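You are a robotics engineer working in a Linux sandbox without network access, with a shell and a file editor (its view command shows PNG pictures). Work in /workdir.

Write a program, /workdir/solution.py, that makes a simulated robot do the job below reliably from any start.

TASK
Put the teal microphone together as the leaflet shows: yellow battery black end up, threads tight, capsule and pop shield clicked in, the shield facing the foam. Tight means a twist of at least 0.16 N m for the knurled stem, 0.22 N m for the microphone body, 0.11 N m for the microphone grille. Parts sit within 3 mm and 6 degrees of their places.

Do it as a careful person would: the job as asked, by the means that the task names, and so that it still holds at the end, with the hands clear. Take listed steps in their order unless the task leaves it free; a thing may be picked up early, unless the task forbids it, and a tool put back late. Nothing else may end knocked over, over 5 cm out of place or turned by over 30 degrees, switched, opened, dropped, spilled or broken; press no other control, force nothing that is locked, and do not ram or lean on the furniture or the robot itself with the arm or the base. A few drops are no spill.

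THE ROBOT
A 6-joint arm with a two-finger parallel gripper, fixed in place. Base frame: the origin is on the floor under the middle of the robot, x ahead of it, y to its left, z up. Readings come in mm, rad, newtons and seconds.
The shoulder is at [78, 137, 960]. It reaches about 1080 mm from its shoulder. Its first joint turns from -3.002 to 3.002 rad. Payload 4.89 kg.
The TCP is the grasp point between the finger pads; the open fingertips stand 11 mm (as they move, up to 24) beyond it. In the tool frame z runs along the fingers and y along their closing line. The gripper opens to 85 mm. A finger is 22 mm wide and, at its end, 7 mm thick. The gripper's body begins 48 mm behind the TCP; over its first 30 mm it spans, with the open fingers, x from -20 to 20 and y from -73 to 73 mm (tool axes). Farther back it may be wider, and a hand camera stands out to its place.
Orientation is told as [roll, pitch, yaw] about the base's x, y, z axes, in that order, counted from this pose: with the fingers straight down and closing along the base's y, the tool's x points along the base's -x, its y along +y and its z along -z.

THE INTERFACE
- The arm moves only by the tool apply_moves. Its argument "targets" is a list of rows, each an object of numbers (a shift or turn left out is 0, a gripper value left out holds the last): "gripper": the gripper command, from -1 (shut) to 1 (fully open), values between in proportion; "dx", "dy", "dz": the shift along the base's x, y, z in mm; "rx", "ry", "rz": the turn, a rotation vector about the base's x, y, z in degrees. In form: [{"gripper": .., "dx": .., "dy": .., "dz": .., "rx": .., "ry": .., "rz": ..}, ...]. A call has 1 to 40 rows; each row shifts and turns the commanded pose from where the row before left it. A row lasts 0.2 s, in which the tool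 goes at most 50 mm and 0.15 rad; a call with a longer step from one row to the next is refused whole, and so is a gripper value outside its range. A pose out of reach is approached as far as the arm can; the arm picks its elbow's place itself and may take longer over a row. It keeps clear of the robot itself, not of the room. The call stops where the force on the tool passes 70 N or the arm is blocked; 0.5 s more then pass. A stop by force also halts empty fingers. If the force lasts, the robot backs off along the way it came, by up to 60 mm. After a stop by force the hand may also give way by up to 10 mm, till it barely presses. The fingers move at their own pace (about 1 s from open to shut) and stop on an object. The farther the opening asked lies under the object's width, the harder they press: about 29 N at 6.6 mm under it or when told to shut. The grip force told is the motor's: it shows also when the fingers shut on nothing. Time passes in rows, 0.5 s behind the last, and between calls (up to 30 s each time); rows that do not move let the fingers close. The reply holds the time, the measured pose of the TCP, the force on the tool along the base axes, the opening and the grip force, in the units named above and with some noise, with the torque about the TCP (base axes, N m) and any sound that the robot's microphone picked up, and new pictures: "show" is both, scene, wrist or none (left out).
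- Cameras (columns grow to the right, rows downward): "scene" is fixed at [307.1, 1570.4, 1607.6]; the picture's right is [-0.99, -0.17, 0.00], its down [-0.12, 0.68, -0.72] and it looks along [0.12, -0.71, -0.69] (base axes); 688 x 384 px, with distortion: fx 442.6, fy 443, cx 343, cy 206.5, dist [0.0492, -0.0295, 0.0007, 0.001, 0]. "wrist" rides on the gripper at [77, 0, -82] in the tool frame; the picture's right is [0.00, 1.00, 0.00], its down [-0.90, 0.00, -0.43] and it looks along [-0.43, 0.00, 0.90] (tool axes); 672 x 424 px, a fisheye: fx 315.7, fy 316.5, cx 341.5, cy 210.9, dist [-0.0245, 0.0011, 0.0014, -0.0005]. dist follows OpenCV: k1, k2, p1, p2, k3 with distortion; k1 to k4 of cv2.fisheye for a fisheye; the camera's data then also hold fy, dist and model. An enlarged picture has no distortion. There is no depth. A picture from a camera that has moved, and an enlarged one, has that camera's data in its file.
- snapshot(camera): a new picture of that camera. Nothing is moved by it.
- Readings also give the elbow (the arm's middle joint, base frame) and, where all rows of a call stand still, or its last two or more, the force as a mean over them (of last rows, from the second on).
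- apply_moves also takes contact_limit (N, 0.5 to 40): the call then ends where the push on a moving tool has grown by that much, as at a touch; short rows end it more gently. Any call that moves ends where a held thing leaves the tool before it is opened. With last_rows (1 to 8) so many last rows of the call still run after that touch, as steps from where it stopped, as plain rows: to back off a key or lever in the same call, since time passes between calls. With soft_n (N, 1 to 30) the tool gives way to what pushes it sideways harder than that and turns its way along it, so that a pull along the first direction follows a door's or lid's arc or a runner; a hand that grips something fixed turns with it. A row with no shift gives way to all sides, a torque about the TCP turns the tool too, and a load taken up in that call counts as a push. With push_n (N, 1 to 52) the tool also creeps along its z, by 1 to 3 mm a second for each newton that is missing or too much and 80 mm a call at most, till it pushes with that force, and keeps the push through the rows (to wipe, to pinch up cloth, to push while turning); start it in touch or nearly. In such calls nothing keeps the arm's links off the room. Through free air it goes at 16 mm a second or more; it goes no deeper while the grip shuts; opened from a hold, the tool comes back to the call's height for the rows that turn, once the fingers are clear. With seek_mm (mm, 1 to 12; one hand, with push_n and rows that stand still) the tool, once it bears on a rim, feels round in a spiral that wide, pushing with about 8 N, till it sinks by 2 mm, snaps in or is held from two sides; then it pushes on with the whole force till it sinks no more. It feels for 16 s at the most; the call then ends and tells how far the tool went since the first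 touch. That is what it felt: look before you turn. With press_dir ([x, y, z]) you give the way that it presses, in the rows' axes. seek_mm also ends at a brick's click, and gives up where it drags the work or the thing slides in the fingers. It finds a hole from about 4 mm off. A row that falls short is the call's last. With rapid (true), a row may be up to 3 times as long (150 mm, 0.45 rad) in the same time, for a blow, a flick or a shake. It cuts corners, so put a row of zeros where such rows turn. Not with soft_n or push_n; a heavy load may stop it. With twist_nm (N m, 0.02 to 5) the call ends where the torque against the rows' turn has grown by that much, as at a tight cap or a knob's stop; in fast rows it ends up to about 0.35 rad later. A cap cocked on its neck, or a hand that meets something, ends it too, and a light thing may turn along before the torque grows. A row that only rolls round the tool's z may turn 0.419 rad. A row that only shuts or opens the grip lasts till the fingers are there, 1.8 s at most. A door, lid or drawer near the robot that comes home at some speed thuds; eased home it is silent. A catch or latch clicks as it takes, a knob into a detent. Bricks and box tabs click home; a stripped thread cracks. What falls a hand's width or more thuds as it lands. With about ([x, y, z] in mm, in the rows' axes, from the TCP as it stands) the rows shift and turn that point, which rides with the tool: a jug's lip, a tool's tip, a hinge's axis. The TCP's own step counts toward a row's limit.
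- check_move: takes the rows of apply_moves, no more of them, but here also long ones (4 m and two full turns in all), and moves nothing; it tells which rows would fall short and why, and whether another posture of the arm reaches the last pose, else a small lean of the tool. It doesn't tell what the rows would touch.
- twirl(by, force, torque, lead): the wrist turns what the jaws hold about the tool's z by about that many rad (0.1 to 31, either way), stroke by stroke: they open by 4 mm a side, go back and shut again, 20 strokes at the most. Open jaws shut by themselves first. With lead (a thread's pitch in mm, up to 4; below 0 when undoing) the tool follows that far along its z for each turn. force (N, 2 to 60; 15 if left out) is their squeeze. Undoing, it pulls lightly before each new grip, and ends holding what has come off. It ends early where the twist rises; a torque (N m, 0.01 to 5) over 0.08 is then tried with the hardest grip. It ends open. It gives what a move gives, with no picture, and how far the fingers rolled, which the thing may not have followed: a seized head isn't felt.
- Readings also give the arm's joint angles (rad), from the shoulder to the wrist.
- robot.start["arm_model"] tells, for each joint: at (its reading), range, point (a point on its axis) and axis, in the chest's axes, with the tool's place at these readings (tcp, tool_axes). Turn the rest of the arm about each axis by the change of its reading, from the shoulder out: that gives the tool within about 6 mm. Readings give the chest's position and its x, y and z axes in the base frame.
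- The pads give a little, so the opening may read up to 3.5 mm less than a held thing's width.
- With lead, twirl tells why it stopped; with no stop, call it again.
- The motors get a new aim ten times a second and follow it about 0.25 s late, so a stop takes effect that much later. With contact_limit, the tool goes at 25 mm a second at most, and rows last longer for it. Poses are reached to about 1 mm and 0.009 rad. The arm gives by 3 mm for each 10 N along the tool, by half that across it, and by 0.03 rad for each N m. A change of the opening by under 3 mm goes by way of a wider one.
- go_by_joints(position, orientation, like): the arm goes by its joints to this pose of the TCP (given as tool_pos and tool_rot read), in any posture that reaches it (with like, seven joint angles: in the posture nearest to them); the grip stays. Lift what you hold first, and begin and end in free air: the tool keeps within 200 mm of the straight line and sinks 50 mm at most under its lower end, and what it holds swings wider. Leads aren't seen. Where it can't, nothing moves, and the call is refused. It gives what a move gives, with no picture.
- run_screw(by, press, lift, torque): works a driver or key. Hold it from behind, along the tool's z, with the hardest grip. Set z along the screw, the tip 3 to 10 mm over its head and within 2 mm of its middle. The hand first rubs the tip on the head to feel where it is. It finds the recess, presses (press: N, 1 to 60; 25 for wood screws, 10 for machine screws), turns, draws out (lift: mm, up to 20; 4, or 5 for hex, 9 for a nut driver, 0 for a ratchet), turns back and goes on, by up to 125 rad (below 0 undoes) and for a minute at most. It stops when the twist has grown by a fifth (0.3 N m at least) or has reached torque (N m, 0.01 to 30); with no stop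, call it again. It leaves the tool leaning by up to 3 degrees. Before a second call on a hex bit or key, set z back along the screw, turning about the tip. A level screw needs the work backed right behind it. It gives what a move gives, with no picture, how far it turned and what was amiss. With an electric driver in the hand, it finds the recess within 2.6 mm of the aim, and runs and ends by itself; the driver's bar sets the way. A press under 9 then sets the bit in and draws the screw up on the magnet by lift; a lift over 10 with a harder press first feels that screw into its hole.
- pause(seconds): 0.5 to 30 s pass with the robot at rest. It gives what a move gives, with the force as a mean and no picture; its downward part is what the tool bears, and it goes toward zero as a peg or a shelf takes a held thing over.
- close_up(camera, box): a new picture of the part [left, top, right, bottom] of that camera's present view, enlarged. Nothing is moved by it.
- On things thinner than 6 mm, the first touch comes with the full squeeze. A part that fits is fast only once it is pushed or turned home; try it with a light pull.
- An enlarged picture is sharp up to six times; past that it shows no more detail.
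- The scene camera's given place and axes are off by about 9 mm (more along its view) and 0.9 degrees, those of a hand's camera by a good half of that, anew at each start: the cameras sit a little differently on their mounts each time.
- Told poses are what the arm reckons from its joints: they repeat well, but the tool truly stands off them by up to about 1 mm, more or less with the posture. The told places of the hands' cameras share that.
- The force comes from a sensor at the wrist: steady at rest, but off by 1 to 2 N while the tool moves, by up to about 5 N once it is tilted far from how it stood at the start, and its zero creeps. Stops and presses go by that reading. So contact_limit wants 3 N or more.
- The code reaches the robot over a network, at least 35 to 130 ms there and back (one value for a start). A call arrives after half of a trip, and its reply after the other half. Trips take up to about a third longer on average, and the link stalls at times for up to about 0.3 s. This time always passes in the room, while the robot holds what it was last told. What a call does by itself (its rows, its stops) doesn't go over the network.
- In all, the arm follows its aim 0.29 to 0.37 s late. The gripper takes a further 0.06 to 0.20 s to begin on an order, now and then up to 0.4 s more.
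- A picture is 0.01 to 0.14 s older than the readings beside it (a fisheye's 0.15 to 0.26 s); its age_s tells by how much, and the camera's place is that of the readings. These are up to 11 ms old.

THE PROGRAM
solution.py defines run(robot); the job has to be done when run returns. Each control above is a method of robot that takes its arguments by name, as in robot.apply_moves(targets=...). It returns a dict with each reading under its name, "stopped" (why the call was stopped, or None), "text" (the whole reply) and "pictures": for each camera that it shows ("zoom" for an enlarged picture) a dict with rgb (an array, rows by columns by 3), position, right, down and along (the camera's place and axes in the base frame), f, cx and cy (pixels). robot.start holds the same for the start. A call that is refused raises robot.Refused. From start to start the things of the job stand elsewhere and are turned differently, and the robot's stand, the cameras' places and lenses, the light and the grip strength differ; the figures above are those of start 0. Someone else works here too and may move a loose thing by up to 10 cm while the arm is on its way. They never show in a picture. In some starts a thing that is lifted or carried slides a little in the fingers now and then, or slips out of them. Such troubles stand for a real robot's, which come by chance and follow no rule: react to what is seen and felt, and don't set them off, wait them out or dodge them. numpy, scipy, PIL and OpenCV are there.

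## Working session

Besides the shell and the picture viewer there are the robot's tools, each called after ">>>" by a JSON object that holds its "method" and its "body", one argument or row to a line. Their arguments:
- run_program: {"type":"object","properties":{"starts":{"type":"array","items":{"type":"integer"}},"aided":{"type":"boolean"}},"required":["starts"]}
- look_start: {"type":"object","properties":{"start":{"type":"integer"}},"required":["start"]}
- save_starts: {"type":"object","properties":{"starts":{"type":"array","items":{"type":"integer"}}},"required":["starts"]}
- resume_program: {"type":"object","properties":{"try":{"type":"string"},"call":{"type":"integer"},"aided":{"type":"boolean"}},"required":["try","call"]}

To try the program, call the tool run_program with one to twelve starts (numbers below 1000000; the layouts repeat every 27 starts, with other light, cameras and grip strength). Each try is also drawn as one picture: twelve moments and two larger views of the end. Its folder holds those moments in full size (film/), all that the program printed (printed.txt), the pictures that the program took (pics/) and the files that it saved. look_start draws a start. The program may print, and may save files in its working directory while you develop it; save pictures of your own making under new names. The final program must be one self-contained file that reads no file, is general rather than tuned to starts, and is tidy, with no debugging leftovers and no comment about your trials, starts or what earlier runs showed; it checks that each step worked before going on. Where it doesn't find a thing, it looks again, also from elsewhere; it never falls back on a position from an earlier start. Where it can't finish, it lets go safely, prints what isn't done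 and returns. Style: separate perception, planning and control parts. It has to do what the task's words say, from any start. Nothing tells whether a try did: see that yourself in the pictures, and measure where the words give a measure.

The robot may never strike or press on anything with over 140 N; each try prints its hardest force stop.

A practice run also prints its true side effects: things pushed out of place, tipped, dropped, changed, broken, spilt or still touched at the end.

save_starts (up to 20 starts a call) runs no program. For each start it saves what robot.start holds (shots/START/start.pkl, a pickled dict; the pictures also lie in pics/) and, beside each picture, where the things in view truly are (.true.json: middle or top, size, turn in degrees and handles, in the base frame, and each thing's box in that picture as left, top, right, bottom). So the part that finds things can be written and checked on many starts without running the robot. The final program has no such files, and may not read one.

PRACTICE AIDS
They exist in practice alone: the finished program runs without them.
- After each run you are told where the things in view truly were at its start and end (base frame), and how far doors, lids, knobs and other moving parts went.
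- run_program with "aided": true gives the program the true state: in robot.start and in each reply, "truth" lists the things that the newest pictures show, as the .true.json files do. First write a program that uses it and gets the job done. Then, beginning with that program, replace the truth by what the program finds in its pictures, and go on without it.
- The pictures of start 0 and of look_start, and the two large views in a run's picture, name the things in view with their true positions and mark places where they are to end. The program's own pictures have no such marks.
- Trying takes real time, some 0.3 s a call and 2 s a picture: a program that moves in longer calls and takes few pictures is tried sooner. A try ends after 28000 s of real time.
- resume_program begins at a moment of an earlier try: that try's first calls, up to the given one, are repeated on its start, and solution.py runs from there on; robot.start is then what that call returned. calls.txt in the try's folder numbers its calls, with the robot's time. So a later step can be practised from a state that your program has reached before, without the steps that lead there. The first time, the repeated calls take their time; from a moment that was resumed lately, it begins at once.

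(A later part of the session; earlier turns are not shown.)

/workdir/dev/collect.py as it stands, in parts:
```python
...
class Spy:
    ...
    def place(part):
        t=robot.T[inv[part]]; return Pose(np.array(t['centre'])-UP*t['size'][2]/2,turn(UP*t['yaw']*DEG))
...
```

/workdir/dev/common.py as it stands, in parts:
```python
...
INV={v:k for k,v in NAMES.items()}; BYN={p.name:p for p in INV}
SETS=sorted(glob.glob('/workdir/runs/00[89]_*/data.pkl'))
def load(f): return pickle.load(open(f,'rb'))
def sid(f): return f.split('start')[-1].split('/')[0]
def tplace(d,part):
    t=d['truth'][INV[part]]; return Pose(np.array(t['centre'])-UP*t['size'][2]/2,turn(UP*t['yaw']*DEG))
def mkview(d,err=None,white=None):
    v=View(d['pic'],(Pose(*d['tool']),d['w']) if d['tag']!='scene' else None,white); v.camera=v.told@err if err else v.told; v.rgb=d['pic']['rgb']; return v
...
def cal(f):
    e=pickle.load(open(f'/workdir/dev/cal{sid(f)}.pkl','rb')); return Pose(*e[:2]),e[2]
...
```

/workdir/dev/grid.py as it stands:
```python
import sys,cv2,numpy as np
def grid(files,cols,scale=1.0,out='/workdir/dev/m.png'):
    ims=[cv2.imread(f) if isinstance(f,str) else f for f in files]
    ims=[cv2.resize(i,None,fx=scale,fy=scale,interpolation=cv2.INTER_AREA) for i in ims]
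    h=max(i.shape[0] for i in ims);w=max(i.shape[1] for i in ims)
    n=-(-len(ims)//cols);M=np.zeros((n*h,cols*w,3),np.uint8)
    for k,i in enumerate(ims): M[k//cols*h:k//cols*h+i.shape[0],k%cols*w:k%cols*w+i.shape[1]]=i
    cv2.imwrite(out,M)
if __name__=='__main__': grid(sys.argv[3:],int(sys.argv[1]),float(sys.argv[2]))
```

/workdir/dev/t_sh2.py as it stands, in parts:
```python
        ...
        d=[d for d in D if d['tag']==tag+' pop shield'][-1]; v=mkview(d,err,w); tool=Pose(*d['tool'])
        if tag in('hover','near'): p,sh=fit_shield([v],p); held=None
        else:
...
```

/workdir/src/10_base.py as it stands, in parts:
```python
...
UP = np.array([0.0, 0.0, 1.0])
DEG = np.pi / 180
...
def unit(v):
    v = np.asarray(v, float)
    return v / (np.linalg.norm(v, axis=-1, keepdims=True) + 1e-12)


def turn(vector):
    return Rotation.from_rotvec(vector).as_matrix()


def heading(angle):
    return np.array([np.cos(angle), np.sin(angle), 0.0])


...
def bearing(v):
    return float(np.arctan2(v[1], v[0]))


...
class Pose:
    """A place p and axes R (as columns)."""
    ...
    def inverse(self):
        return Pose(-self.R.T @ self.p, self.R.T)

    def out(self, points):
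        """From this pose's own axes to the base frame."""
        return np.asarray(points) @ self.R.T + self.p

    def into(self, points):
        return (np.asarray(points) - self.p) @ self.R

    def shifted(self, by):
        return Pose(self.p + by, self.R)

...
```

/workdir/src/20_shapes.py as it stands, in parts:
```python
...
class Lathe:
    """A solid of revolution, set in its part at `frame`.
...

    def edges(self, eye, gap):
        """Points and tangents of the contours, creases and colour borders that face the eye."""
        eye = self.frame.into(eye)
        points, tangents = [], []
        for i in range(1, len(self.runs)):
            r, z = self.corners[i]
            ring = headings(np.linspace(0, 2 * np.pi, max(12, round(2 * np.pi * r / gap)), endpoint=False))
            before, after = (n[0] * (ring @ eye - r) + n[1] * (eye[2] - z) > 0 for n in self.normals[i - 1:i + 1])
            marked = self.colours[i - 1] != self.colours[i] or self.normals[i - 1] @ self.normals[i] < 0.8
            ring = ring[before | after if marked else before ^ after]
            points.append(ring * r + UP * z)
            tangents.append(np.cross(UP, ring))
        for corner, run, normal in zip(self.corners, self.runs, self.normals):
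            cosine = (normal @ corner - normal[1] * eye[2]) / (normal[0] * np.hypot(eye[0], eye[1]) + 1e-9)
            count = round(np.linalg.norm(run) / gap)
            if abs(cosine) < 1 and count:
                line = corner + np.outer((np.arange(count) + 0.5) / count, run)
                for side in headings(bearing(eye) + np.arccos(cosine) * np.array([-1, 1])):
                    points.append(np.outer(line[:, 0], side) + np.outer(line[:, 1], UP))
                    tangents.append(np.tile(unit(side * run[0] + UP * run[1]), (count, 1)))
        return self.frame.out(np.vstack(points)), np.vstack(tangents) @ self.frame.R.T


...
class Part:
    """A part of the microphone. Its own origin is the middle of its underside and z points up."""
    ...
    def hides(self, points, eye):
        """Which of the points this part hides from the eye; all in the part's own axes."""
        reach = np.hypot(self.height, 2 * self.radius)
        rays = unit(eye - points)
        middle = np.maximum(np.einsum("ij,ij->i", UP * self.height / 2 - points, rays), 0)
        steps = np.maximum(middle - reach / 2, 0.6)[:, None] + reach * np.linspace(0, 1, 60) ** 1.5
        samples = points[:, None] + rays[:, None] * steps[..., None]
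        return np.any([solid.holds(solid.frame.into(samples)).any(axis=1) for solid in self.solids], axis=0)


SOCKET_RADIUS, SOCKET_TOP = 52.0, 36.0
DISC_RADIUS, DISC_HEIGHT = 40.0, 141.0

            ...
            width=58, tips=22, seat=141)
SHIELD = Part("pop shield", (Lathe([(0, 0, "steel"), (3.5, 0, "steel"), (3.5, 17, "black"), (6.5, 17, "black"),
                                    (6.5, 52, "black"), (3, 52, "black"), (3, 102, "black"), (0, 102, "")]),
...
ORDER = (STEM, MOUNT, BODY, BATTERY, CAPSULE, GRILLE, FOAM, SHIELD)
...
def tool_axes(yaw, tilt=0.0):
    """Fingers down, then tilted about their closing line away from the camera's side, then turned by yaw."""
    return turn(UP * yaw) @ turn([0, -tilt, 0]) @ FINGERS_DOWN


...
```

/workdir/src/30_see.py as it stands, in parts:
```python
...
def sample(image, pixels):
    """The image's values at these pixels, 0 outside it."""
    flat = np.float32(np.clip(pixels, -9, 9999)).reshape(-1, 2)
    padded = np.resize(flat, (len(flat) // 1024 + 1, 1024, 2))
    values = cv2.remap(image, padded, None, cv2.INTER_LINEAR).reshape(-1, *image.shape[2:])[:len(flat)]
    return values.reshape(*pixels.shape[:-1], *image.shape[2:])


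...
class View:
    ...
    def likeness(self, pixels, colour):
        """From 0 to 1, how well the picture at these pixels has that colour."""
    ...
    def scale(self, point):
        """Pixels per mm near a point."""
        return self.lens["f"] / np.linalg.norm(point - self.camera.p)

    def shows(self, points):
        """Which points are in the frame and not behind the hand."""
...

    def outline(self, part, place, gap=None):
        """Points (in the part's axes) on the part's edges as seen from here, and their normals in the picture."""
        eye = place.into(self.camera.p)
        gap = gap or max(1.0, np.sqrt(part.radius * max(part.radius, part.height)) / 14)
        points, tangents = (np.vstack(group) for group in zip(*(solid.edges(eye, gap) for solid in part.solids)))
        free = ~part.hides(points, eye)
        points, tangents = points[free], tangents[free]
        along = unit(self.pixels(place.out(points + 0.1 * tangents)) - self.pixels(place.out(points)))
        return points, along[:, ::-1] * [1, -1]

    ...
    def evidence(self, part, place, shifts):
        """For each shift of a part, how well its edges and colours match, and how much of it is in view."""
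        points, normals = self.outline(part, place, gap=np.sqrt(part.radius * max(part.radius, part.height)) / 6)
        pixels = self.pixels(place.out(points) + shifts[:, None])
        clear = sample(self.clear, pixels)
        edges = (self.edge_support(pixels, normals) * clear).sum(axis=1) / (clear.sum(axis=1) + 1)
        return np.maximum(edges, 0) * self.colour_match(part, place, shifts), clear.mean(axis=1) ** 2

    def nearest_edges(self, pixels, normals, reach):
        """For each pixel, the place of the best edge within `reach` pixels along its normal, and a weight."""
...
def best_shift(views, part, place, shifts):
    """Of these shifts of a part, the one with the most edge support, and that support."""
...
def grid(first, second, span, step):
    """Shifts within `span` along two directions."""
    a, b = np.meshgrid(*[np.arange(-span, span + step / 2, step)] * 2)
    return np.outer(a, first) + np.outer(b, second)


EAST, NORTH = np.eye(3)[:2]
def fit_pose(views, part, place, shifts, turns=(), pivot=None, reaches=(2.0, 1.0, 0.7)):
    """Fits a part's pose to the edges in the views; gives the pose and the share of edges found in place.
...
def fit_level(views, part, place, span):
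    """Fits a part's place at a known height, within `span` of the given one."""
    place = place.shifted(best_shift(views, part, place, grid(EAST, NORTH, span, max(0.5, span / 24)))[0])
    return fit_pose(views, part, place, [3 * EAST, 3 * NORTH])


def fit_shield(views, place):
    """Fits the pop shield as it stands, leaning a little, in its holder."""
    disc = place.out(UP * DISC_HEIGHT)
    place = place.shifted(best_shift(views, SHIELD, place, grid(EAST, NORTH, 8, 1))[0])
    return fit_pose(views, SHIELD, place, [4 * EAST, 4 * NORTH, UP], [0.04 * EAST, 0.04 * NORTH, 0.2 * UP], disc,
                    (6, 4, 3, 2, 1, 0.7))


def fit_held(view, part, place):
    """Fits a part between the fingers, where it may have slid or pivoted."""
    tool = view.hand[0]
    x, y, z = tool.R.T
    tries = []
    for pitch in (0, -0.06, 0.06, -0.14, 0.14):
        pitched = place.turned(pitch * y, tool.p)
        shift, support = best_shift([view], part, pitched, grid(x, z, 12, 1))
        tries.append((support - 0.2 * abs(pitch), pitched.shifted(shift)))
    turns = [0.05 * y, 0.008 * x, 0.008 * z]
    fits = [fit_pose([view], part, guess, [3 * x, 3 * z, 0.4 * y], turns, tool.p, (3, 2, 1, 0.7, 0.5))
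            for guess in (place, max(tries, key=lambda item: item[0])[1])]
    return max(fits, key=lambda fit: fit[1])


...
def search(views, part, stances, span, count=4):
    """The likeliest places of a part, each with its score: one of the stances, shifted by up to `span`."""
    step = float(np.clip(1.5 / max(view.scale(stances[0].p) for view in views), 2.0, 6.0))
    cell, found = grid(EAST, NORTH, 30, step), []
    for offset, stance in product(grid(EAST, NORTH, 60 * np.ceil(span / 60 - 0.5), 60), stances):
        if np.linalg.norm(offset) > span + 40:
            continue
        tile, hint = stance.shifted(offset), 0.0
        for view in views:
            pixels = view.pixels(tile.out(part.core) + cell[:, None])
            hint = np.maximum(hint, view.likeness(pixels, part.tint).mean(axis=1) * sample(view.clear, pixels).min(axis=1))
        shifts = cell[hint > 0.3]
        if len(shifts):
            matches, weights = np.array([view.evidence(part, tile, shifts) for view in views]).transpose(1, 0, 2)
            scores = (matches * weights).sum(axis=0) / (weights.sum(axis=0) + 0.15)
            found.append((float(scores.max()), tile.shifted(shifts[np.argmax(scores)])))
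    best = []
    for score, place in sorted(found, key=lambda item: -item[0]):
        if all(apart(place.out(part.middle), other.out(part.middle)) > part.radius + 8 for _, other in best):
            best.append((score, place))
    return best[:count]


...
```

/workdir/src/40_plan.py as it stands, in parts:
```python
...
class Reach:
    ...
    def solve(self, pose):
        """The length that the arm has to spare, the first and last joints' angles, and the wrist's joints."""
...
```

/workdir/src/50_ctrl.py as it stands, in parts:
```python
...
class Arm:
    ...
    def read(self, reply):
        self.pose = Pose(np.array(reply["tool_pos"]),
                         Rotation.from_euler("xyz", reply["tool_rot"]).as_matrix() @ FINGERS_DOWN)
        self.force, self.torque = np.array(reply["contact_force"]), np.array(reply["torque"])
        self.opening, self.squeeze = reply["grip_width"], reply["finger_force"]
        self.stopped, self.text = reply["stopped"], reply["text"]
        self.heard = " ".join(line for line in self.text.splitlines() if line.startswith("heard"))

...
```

View /workdir/dev/m.png

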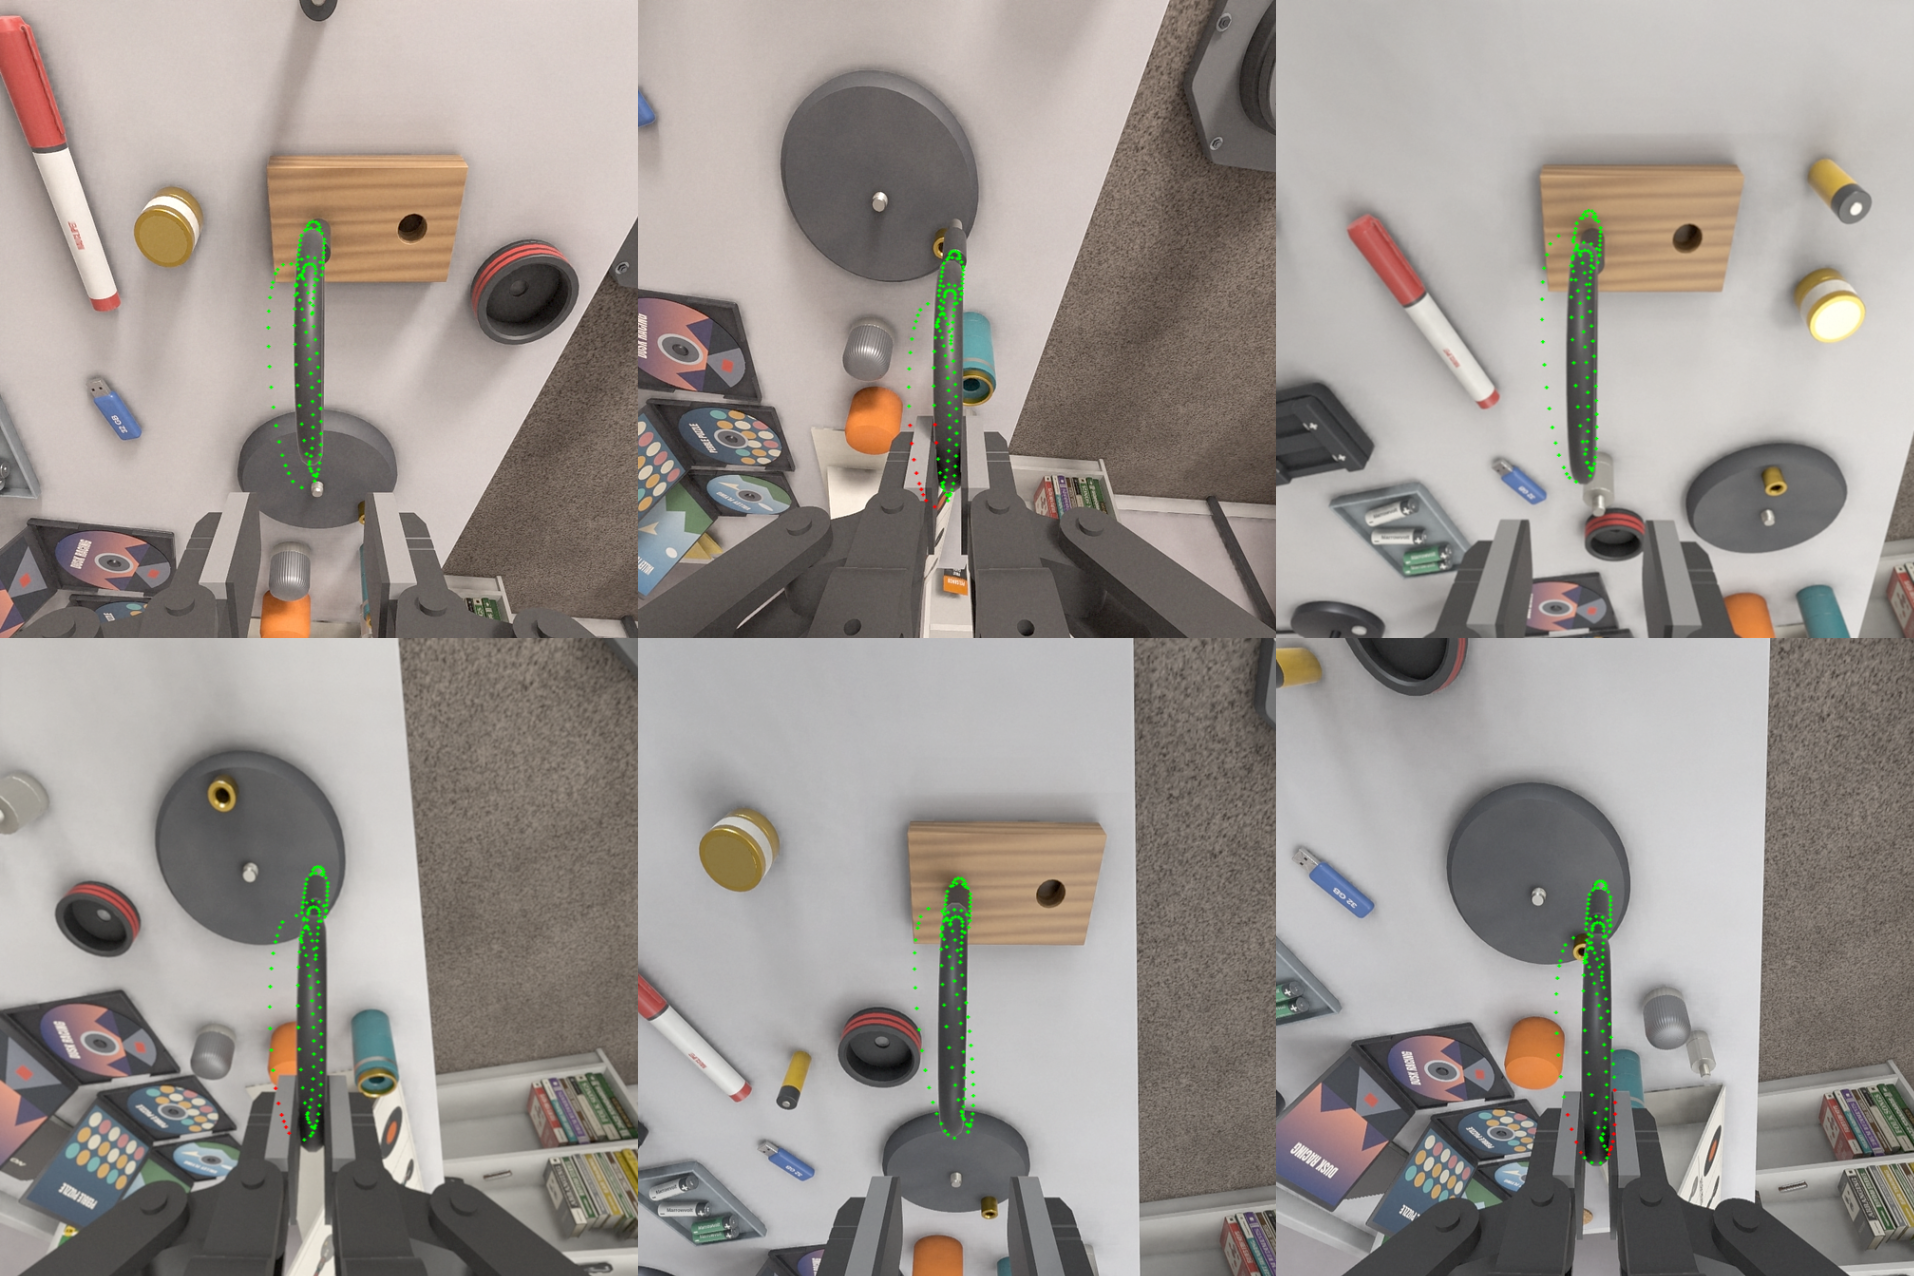

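```bash
cd /workdir; python3 - <<'E'
s=open('src/20_shapes.py').read()
old=s[s.index('SHIELD = Part('):s.index('ORDER = ')]
new='''RIM = [(36 + 4 * np.cos(angle), 4 * np.sin(angle), "black") for angle in np.linspace(-np.pi / 2, np.pi / 2, 9)]
SHIELD = Part("pop shield", (Lathe([(0, 0, "steel"), (3.5, 0, "steel"), (3.5, 17, "black"), (6.5, 17, "black"),
                                    (6.5, 52, "black"), (3, 52, "black"), (3, 102, "black"), (0, 102, "")]),
                             Lathe([(0, -4, "black"), *RIM, (0, 4, "")],
                                   Pose(UP * DISC_HEIGHT, turn([0, np.pi / 2, 0])))),
              width=8, tips=160, seat=22)
'''
s=s.replace(old,new)
# sample each solid by its own size; crease rings only where the eye sees both... 
s=s.replace('''    def edges(self, eye, gap):
        """Points and tangents of the contours, creases and colour borders that face the eye."""
        eye = self.frame.into(eye)
''','''    def edges(self, eye, fineness):
        """Points and tangents of the contours, creases and colour borders that face the eye."""
        eye = self.frame.into(eye)
        gap = max(0.8, np.sqrt(self.radius * max(self.radius, self.high - self.low)) / fineness)
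''')
s=s.replace('''        steps = np.maximum(middle - reach / 2, 0.6)[:, None] + reach * np.linspace(0, 1, 60) ** 1.5''','''        steps = np.maximum(middle - reach / 2, 0.6)[:, None] + reach * np.linspace(0, 1, 60) ** 1.5''')
open('src/20_shapes.py','w').write(s)
s=open('src/30_see.py').read()
s=s.replace('''    def outline(self, part, place, gap=None):''','''    def outline(self, part, place, fineness=14):''')
s=s.replace('''        gap = gap or max(1.0, np.sqrt(part.radius * max(part.radius, part.height)) / 14)
''','').replace('solid.edges(eye, gap)','solid.edges(eye, fineness)')
s=s.replace('gap=np.sqrt(part.radius * max(part.radius, part.height)) / 6','fineness=6')
a=s.index('def fit_shield('); b=s.index('def fit_held(')
s=s[:a]+'''def fit_shield(views, place):
    """Fits the pop shield as it stands, leaning a little, in its holder."""
    disc, tries = place.out(UP * DISC_HEIGHT), []
    for yaw in np.arange(-12, 13, 3) * DEG:
        turned = place.turned(UP * yaw, disc)
        shift, support = best_shift(views, SHIELD, turned, grid(EAST, NORTH, 6, 1))
        tries.append((support, turned.shifted(shift)))
    return fit_pose(views, SHIELD, max(tries, key=lambda item: item[0])[1], [3 * EAST, 3 * NORTH, UP],
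                    [0.04 * EAST, 0.04 * NORTH, 0.05 * UP], disc, (5, 3, 2, 1, 0.7))


'''+s[b:]
s=s.replace('''        tile, hint = stance.shifted(offset), 0.0
        for view in views:
            pixels = view.pixels(tile.out(part.core) + cell[:, None])
            hint = np.maximum(hint, view.likeness(pixels, part.tint).mean(axis=1) * sample(view.clear, pixels).min(axis=1))
        shifts = cell[hint > 0.3]
''','''        tile, hint, seen = stance.shifted(offset), 0.0, 1e-3
        for view in views:
            pixels = view.pixels(tile.out(part.core) + cell[:, None])
            clear = sample(view.clear, pixels)
            hint, seen = hint + (view.likeness(pixels, part.tint) * clear).sum(axis=1), seen + clear.sum(axis=1)
        shifts = cell[hint / seen > 0.4]
''')
open('src/30_see.py','w').write(s)
E
cd dev; sed -i 's/p,sh=fit_shield(\[v\],p); held=None/p,sh=fit_shield([v]+V,p); held=None/' t_sh2.py; export OMP_NUM_THREADS=1 OPENBLAS_NUM_THREADS=1; (python3 t_sh2.py 0 > o0.txt &  python3 t_sh2.py 1 > o1.txt; wait); cat o0.txt o1.txt | sed 's/array//g'
```

```text
1 [0.26, 0.12] (([-0.1, -1.3,  0.7]), 8.0, 0.0, 3) (([ 0.7, -1.6,  0.2]), 0.8, 1.4, 3) 0.77 28
  socket 52.4 -160.5 -161.0 0.63
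   hover (([ 1.3, -1.4, -1.7]), 0.0, 1.8, 3) 0.67 762.9
   near (([ 1.4, -1.6, -1.4]), 0.8, 2.1, 3) 0.64 763.2
   grip (([-2.9,  2.1, -7.1]), -0.2, 2.7, 2) 0.86 757.6
   held (([-7.3,  7.3, -2. ]), -1.0, 11.3, 2) 0.83 821.3
0 [0.38, 0.1] (([-0.9,  0.3, -0.1]), 10.0, 0.0, 3) (([ 1. , -0.8, -0.2]), 1.8, 1.7, 3) 0.68 37
  socket 52.3 -49.6 -50.0 0.64
   hover (([ 0.8, -0.4, -1.1]), 0.1, 1.5, 3) 0.67 763.5
   near (([ 0.5, -0.2, -1.3]), 0.1, 1.2, 3) 0.64 763.3
   grip (([-1.8,  0.8, -3.4]), -0.2, 0.7, 2) 0.57 761.2
   held (([-2.3,  3. , -2.9]), 0.3, 1.1, 2) 0.59 818.6
2 [0.24, 0.13] (([-1.8,  0.1, -0.6]), 10.0, 0.0, 3) (([-0. , -1.5, -1.4]), 0.6, 2.9, 3) 0.74 35
  socket 53.6 153.5 158.0 0.38
   hover (([-0. , -1.5, -0.6]), -0.6, 2.2, 3) 0.7 764.0
   near (([ 0.5, -1.9, -1.3]), 0.4, 2.2, 3) 0.69 763.3
   grip (([-1.5,  1.1, -2.9]), 0.0, 1.1, 2) 0.75 761.6
   held (([-2.1,  1.7, -2.5]), 0.1, 1.3, 2) 0.72 819.1
6 [0.3, 0.12] (([-0.8,  0.3, -0. ]), 3.0, 0.0, 3) (([-1.7,  0.5,  1.9]), 1.3, 0.6, 3) 0.63 33
  socket 52.1 26.8 27.0 0.59
   hover (([ 0.2,  0. , -1.4]), 0.1, 2.0, 3) 0.57 763.2
   near (([ 0.1, -0. , -1.6]), 0.0, 2.1, 3) 0.53 763.0
   grip (([ 3.7, -2.2, -5.6]), 0.1, 2.7, 2) 0.78 759.0
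   held (([ 2.4, -1.5, -5.3]), 0.1, 3.8, 2) 0.77 815.4
11 [0.26, 0.13] (([-4. ,  1.1,  0.2]), 10.0, 0.0, 3) (([ 1.7, -0.5, -0.2]), 1.7, 1.9, 3) 0.72 31
  socket 52.3 -133.1 -133.0 0.63
   hover (([ 1.2, -0.6, -0.4]), 1.1, 2.4, 3) 0.65 764.2
   near (([ 1.2, -0.6, -0.4]), 0.6, 2.6, 3) 0.62 764.2
   grip (([ 4.2, -3.4, -6.4]), 0.1, 2.5, 2) 0.74 758.3
   held (([ 3.8, -2.9, -2.7]), -0.2, 3.2, 2) 0.78 814.0
13 [0.3, 0.13] (([-1.5,  0.9, -1.3]), -3.0, 0.0, 3) (([ 2.8, -1.1, -4.3]), 1.0, 1.4, 3) 0.69 34
  socket 52.3 -41.5 -42.0 0.63
   hover (([ 1.3, -0.2, -2.8]), 0.3, 1.2, 3) 0.65 761.8
   near (([ 1.1, -0.4, -2.8]), 0.6, 1.3, 3) 0.67 761.8
   grip (([-1.1, -0.4, -3.5]), -0.3, 0.9, 2) 0.72 761.1
   held (([-2.4,  0.8, -4.8]), -0.2, 1.3, 2) 0.73 816.7
4 [0.39, 0.09] (([ 0.2, -2.1, -0.4]), -3.0, 0.0, 3) (([-0.3, -1.8,  0.3]), 2.5, 1.8, 3) 0.6 32
  socket 52.0 32.6 33.0 0.65
   hover (([ 0.5, -1.9, -1.5]), 0.3, 2.4, 3) 0.52 763.1
   near (([ 0.9, -1.9, -2. ]), -0.3, 2.2, 3) 0.5 762.6
   grip (([-1.3,  2.6, -2.8]), -0.0, 2.3, 2) 0.79 761.8
   held (([-5. , 12.3, -1.4]), -0.2, 12.9, 2) 0.78 821.4
9 [0.2, 0.11] (([-2.8,  0.1,  0.2]), 5.0, 0.0, 3) (([-1.7, -0.7,  2.8]), -1.7, 1.7, 3) 0.59 27
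  socket 52.1 45.7 46.0 0.69
   hover (([ 0.5, -0.9,  0.5]), 0.0, 1.2, 3) 0.39 765.1
   near (([ 2.1, -0.6, -1.5]), 0.3, 1.3, 3) 0.47 763.0
   grip (([  6.9,  -1.5, -13.2]), -0.1, 4.1, 2) 0.72 751.5
   held (([  7. ,  -1.5, -12.2]), -0.2, 4.4, 2) 0.68 809.6
```

```bash
cd /workdir/dev; cat > t_sh3.py <<'E'
from common import *
import gc
val=dict(pr=3.5,pl=17,sr=6.5,sh=52,rr=3,R=40,t=4,z0=0.,c=141)
keys=list(val)
def mk(v):
    A=[(0,v['z0'],'steel'),(v['pr'],v['z0'],'steel'),(v['pr'],v['pl'],'black'),(v['sr'],v['pl'],'black'),(v['sr'],v['sh'],'black'),(v['rr'],v['sh'],'black'),(v['rr'],102,'black'),(0,102,'')]
    B=[(0,-v['t'],'black')]+[(v['R']-v['t']+v['t']*np.cos(a),v['t']*np.sin(a),'black') for a in np.linspace(-np.pi/2,np.pi/2,9)]+[(0,v['t'],'')]
    return A,B,Pose(UP*v['c'],turn([0,np.pi/2,0]))
obs=[]
for f in SETS:
    D,st=load(f); err,fp=cal(f); w=mkview(D[3]).white
    for tag in('hover','near','grip','held'):
        d=[d for d in D if d['tag']==tag+' pop shield'][-1]; v=mkview(d,err,w); t=d['truth']['pop shield']; c=np.array(t['centre']); R=turn(UP*t['yaw']*DEG)
        best=None
        for a in np.arange(0,360,30)*DEG:
            P=Pose(c-R@SHIELD.middle,R).turned(heading(a)*(t['tilt']-.3)*DEG,c); sh,s=best_shift([v],SHIELD,P,grid(EAST,NORTH,1,.5))
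            if best is None or s>best[0]: best=(s,P.shifted(sh))
        v.rgb=v.colour=v.grain=None; v.slopes=v.slopes.astype(np.float16); obs.append([sid(f)+tag,v,best[1],c,t['tilt']])
    del D,st; gc.collect()
n=len(keys); N=n+6*len(obs)
for reach in (2,1.5,1.2,1,.8,.6,.6):
    A,B,F=mk(val); part=Part('s',(Lathe(A),Lathe(B,F))); H=np.zeros((N,N)); g=np.zeros(N); med=[]
    for i,(nm,v,P,c,tilt) in enumerate(obs):
        pts,nr=v.outline(part,P,25); ok=v.shows(P.out(pts)); pts,nr=pts[ok],nr[ok]; rec=[]
        for L in part.solids:
            q=L.frame.into(pts); rz=np.c_[np.hypot(q[:,0],q[:,1]),q[:,2]]
            t=np.clip(((rz[:,None]-L.corners[:-1])*L.runs).sum(2)/((L.runs**2).sum(1)+1e-9),0,1); dd=np.linalg.norm(L.corners[:-1]+t[...,None]*L.runs-rz[:,None],axis=2); seg=dd.argmin(1); rec.append((seg,t[np.arange(len(t)),seg],unit(q*[1,1,0]),dd.min(1)))
        which=rec[1][3]<rec[0][3]
        sc=v.scale(c); s16=v.slopes; v.slopes=s16.astype(np.float32); found,merit=v.nearest_edges(v.pixels(P.out(pts)),nr,max(1.5,reach*sc)); v.slopes=s16
        def pose(x): return P.turned(x[n+3:]/100,P.out(SHIELD.middle)).shifted(x[n:n+3])
        def res(x):
            A,B,F=mk(dict(zip(keys,x[:n]))); o=[]
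            for O,Fr,(seg,t,dirs,_) in zip((A,B),(Pose(np.zeros(3)),F),rec):
                C=np.array([r[:2] for r in O],float); q=C[seg]*(1-t[:,None])+C[seg+1]*t[:,None]; o.append(Fr.out(dirs*q[:,:1]+UP*q[:,1:]))
            r=((v.pixels(pose(x).out(np.where(which[:,None],o[1],o[0])))-found)*nr).sum(1)/sc
            return np.r_[r,pose(x).out(SHIELD.middle)-c,(pose(x).lean/DEG-tilt)]
        x0=np.r_[[val[k] for k in keys],np.zeros(6)]; r=res(x0); J=np.array([(res(x0+e)-r)/1e-3 for e in 1e-3*np.eye(len(x0))]).T
        w=np.r_[merit/(1+(r[:-4]/(reach*.3))**2)/.4**2,[1/.4**2]*3,1/.4**2]; ii=np.r_[np.arange(n),n+6*i+np.arange(6)]
        H[np.ix_(ii,ii)]+=J.T@(J*w[:,None]); g[ii]+=J.T@(w*r); med.append(np.median(np.abs(r[:-4])))
    H+=np.eye(N)*1.0; d=-np.linalg.solve(H,g)
    for k,dd in zip(keys,d): val[k]+=dd
    for i,o in enumerate(obs): x=d[n+6*i:n+6*i+6]; o[2]=o[2].turned(x[3:]/100,o[2].out(SHIELD.middle)).shifted(x[:3])
    print({k:round(float(x),2) for k,x in val.items()},np.mean(med).round(3))
ims=[]
A,B,F=mk(val); part=Part('s',(Lathe(A),Lathe(B,F)))
for k,f in enumerate(SETS):
    D,st=load(f); d=[d for d in D if d['tag']=='held pop shield'][-1]; nm,v,P,c,t=obs[4*k+3]; u=v.pixels(P.out(UP*40)); K=5
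    im=cv2.resize(cv2.getRectSubPix(np.uint8(255*(d['pic']['rgb']/255)**.6)[:,:,::-1].copy(),(70,100),tuple(map(float,u))),None,fx=K,fy=K,interpolation=cv2.INTER_CUBIC)
    pts,_=v.outline(part,P,8)
    for q in (v.pixels(P.out(pts))-u+[35,50])*K: cv2.circle(im,tuple(np.int32(q)),1,(0,255,0),-1)
    ims.append(im); print(nm,(P.out(SHIELD.middle)-c).round(1),round(P.lean/DEG,1),(v.hand[0].R.T@P.axis).round(3),v.hand[1])
montage(ims,4)
E
python3 t_sh3.py
```

```text
{'pr': 3.48, 'pl': 17.25, 'sr': 6.22, 'sh': 50.71, 'rr': 2.74, 'R': 39.83, 't': 3.85, 'z0': -0.74, 'c': 140.86} 0.504
{'pr': 3.6, 'pl': 18.06, 'sr': 6.15, 'sh': 49.85, 'rr': 2.61, 'R': 39.79, 't': 3.79, 'z0': -0.68, 'c': 140.79} 0.221
{'pr': 3.76, 'pl': 18.68, 'sr': 6.13, 'sh': 49.46, 'rr': 2.58, 'R': 39.78, 't': 3.77, 'z0': -0.48, 'c': 140.74} 0.154
{'pr': 3.88, 'pl': 18.96, 'sr': 6.13, 'sh': 49.28, 'rr': 2.56, 'R': 39.76, 't': 3.77, 'z0': -0.36, 'c': 140.69} 0.131
{'pr': 3.97, 'pl': 19.07, 'sr': 6.13, 'sh': 49.21, 'rr': 2.56, 'R': 39.75, 't': 3.77, 'z0': -0.17, 'c': 140.66} 0.125
{'pr': 4.03, 'pl': 19.16, 'sr': 6.14, 'sh': 49.17, 'rr': 2.55, 'R': 39.72, 't': 3.77, 'z0': 0.01, 'c': 140.65} 0.124
{'pr': 4.08, 'pl': 19.22, 'sr': 6.14, 'sh': 49.13, 'rr': 2.55, 'R': 39.69, 't': 3.77, 'z0': 0.17, 'c': 140.64} 0.12
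1held [ 0.4 -0.5 -0.1] 2.5 [-0.303 -0.008 -0.953] 8.1
11held [ 0.2  0.1 -0. ] 1.8 [-0.528 -0.001 -0.85 ] 7.9
0held [-0.6  0.3  0.1] 2.6 [-0.3    0.    -0.954] 8.1
13held [-0.1 -0.6 -0.1] 2.3 [-0.307 -0.002 -0.952] 8.1
2held [-0.6 -0.3 -0.1] 2.4 [-0.301 -0.007 -0.954] 8.0
4held [0.  0.5 0.4] 2.1 [-0.312 -0.008 -0.95 ] 8.0
6held [0.1 0.1 0.2] 2.5 [-0.378  0.003 -0.926] 8.1
9held [ 0.7 -0.2  0.3] 2.3 [-0.378 -0.001 -0.926] 7.9
```

View /workdir/dev/m.png

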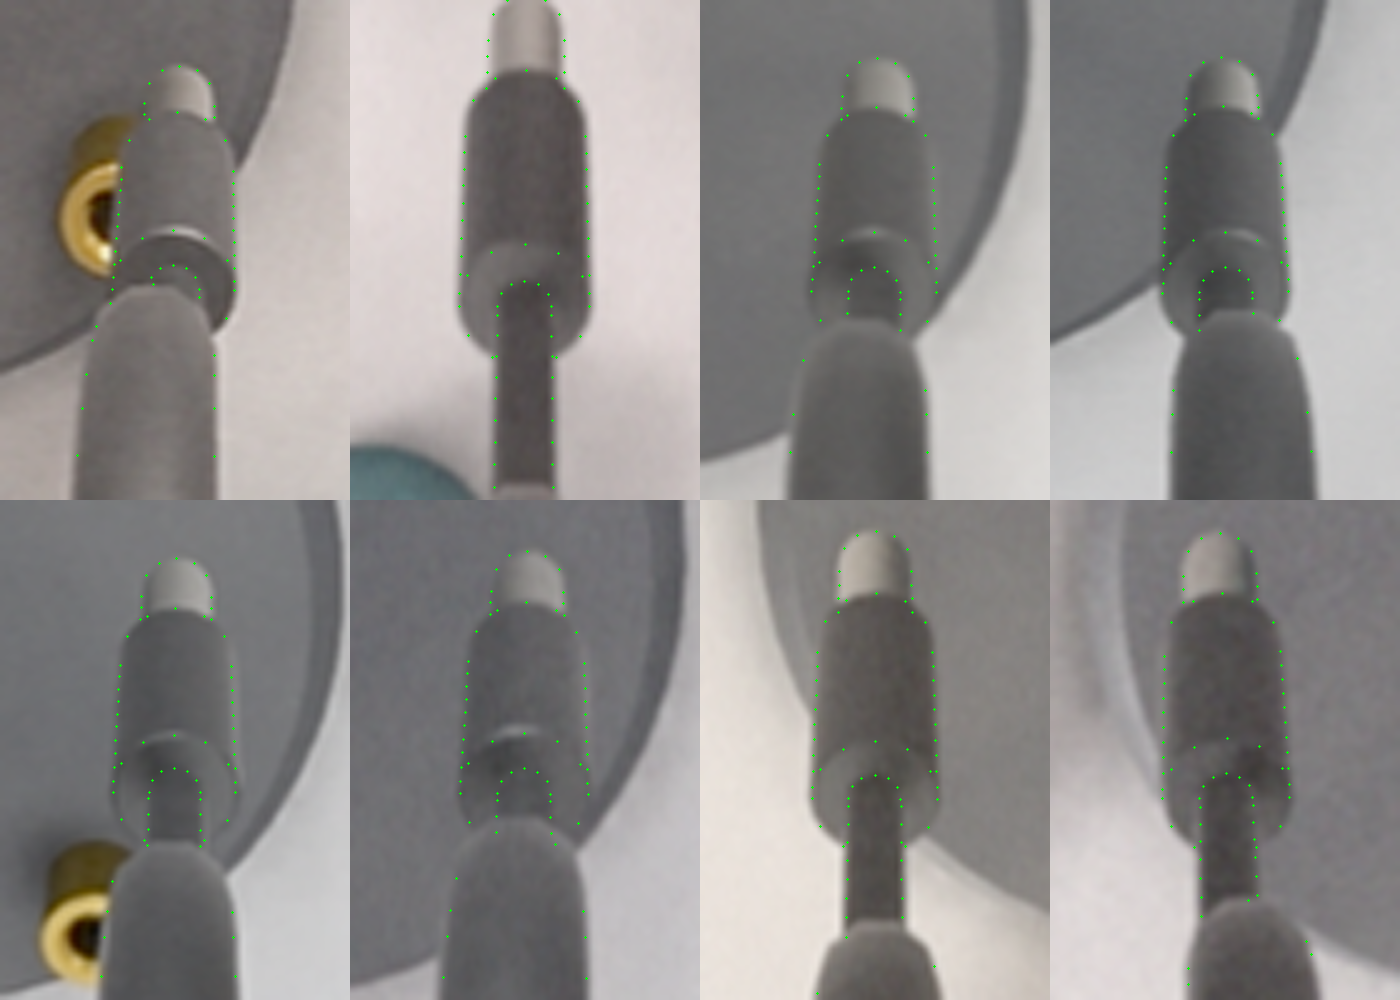

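```bash
cd /workdir; python3 - <<'E'
s=open('src/20_shapes.py').read()
old=s[s.index('RIM = ['):s.index('ORDER = ')]
new='''RIM = [(35.9 + 3.8 * np.cos(angle), 3.8 * np.sin(angle), "black") for angle in np.linspace(-np.pi / 2, np.pi / 2, 9)]
SHIELD = Part("pop shield", (Lathe([(0, 0, "steel"), (4, 0, "steel"), (4, 19.2, "black"), (6.2, 19.2, "black"),
                                    (6.2, 49.1, "black"), (2.55, 49.1, "black"), (2.55, 102, "black"), (0, 102, "")]),
                             Lathe([(0, -3.8, "black"), *RIM, (0, 3.8, "")],
                                   Pose(UP * DISC_HEIGHT, turn([0, np.pi / 2, 0])))),
              width=8, tips=155, seat=22)
'''
s=s.replace(old,new).replace('DISC_RADIUS, DISC_HEIGHT = 40.0, 141.0','DISC_HEIGHT = 140.7').replace('SOCKET_RADIUS, SOCKET_TOP = 52.0, 36.0','SOCKET_RADIUS = 52.2')
open('src/20_shapes.py','w').write(s)
E
cd dev; cat > t_held.py <<'E'
from common import *
for f in SETS[int(sys.argv[1])::2]:
    D,st=load(f); err,fp=cal(f); w=mkview(D[3]).white; o=[]
    for part in ORDER:
        n=[d for d in D if d['tag']=='near '+part.name][-1]; g=[d for d in D if d['tag']=='grip '+part.name][-1]; h=[d for d in D if d['tag']=='held '+part.name][-1]
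        P=tplace(n,part); P=fit_shield([mkview(n,err,w)],P)[0] if part is SHIELD else fit_level([mkview(n,err,w)],part,Pose(np.r_[P.p[:2],fp[2]]),3)[0]
        if part is SHIELD: P=P.shifted(tplace(n,part).out(part.middle)-P.out(part.middle))
        tool=Pose(*h['tool']); guess=tool@Pose(*g['tool']).inverse()@P; t=time.time(); p,sh=fit_held(mkview(h,err,w),part,guess); c=np.array(h['truth'][INV[part]]['centre'])
        fl=tool_axes(bearing(tool.R[:,1])-np.pi/2)
        o.append('%s %s %.1f/%d %.2f%s'%(part.name[-4:],(fl.T@(p.out(part.middle)-c)).round(1),p.lean/DEG,h['truth'][INV[part]]['tilt'],sh,' slid%.0f'%np.linalg.norm(guess.out(part.middle)-c) if np.linalg.norm(guess.out(part.middle)-c)>2 else ''))
    print(sid(f),'\n   '+'\n   '.join(' | '.join(o[i:i+4]) for i in (0,4)),round(time.time()-t,1))
E
export OMP_NUM_THREADS=1 OPENBLAS_NUM_THREADS=1; (python3 t_held.py 0 > o0.txt &  python3 t_held.py 1 > o1.txt; wait); cat o0.txt o1.txt
```

```text
1 
   stem [-0.4 -0.1  0.2] 0.9/0 0.95 | ount [ 0.1 -1.  -0.6] 0.1/0 0.93 slid3 | body [ 0.  -0.6  0.2] 0.1/0 0.90 | tery [ 0.3 -1.3 -1. ] 0.3/0 0.94
   sule [-1.1 -0.1 -1.6] 0.6/0 0.99 slid2 | ille [ 0.3 -1.3 -0.6] 0.8/0 0.97 slid3 | over [ 1.4  0.2 -0.5] 0.4/0 0.91 | ield [0.9 0.1 0.2] 2.6/2 0.75 0.2
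0 
   stem [-1.   0.2  1.6] 1.1/0 0.91 | ount [-0.4  0.7 -0.1] 0.5/0 0.94 slid5 | body [-0.5  0.5  1. ] 0.4/0 0.89 | tery [-1.3  0.9  1.8] 0.9/0 0.98
   sule [0.1 0.8 0.4] 0.1/0 0.96 | ille [0.  0.7 0.1] 0.5/0 0.98 | over [-1.1 -0.1 -0.3] 1.2/0 0.85 | ield [-1.2  0.4  0.7] 2.3/2 0.69 0.2
2 
   stem [-0.9  0.2  2.1] 1.1/0 0.95 | ount [-0.4  0.3  0.6] 0.3/0 0.93 | body [-0.5  0.9  1.2] 0.5/0 0.87 | tery [-0.9  0.8  1.7] 0.8/1 1.00
   sule [-0.6  0.7  0.5] 0.3/0 0.94 | ille [-0.8  0.1  0.6] 0.2/0 0.98 | over [ 0.1 -0.1  1.2] 0.3/0 0.98 | ield [-0.2  0.7  0.6] 2.4/2 0.78 0.2
6 
   stem [-0.9  0.7  1.1] 1.1/0 0.94 | ount [ 0.5  0.8 -0.5] 0.5/0 0.92 | body [-1.5  0.4  0.1] 0.5/0 0.83 | tery [-0.7  1.   0.7] 0.6/0 0.99
   sule [-0.   1.3 -0.6] 0.1/0 0.93 slid2 | ille [-1.   0.7 -0.8] 0.3/0 0.94 | over [-0.1  0.5 -0.1] 0.5/0 0.88 | ield [-0.2  0.2  0.3] 2.5/2 0.91 0.1
11 
   stem [-0.6 -0.4 -0. ] 0.8/0 0.97 | ount [-0.6  0.1 -0. ] 0.6/1 0.96 | body [ 0.1 -0.2  0.3] 0.2/0 0.92 | tery [-0.8 -0.8  0.8] 0.7/1 1.00
   sule [-0.9  0.2 -0.7] 0.5/0 0.95 slid5 | ille [-0.5  0.5 -0.6] 1.0/0 0.98 | over [-0.9  0.3  0.1] 0.8/0 0.90 slid3 | ield [-1.1  0.2  0.9] 2.4/2 0.90 slid5 0.2
13 
   stem [-0.5 -0.7  2.3] 1.2/1 0.94 slid3 | ount [-0.2 -0.5  1.2] 0.4/0 0.92 | body [0.2 0.1 1.6] 0.2/0 0.92 | tery [-0.8 -0.8  2.2] 0.3/0 1.00
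   sule [-0.7 -0.5  1.5] 0.1/0 0.92 | ille [-0.4 -0.6  0.8] 0.8/0 0.97 | over [ 0.3 -0.8  0.9] 0.5/0 0.89 | ield [ 0.3  0.3 -0.2] 2.4/2 0.84 0.2
4 
   stem [-0.3  0.2  0.7] 0.6/0 0.93 | ount [-0.  -0.4  0.2] 0.4/0 0.93 | body [-0.7 -0.1  0.6] 0.9/0 0.87 | tery [-1.1  0.3  0.9] 1.0/1 0.99
   sule [0.  0.4 0.1] 0.0/0 0.95 slid3 | ille [-0.1 -0.   0.3] 1.2/0 0.98 | over [0.5 0.1 0.8] 0.5/0 0.92 | ield [-0.4 -0.2  0.3] 2.3/2 0.73 0.2
9 
   stem [-1.3 -0.   0.3] 0.8/0 0.95 | ount [-0.4  0.4 -0.4] 0.2/0 0.92 | body [ 0.6 -0.3 -0.1] 0.1/0 0.88 | tery [-0.6  0.3 -0.1] 0.3/0 1.00
   sule [-0.4 -0.4 -0.8] 0.0/0 0.94 | ille [-0.4  0.3 -0.3] 0.3/0 0.99 | over [-0.9 -0.4 -0.2] 0.3/0 0.98 | ield [-0.9  0.  -0.7] 2.6/2 0.87 0.1
```

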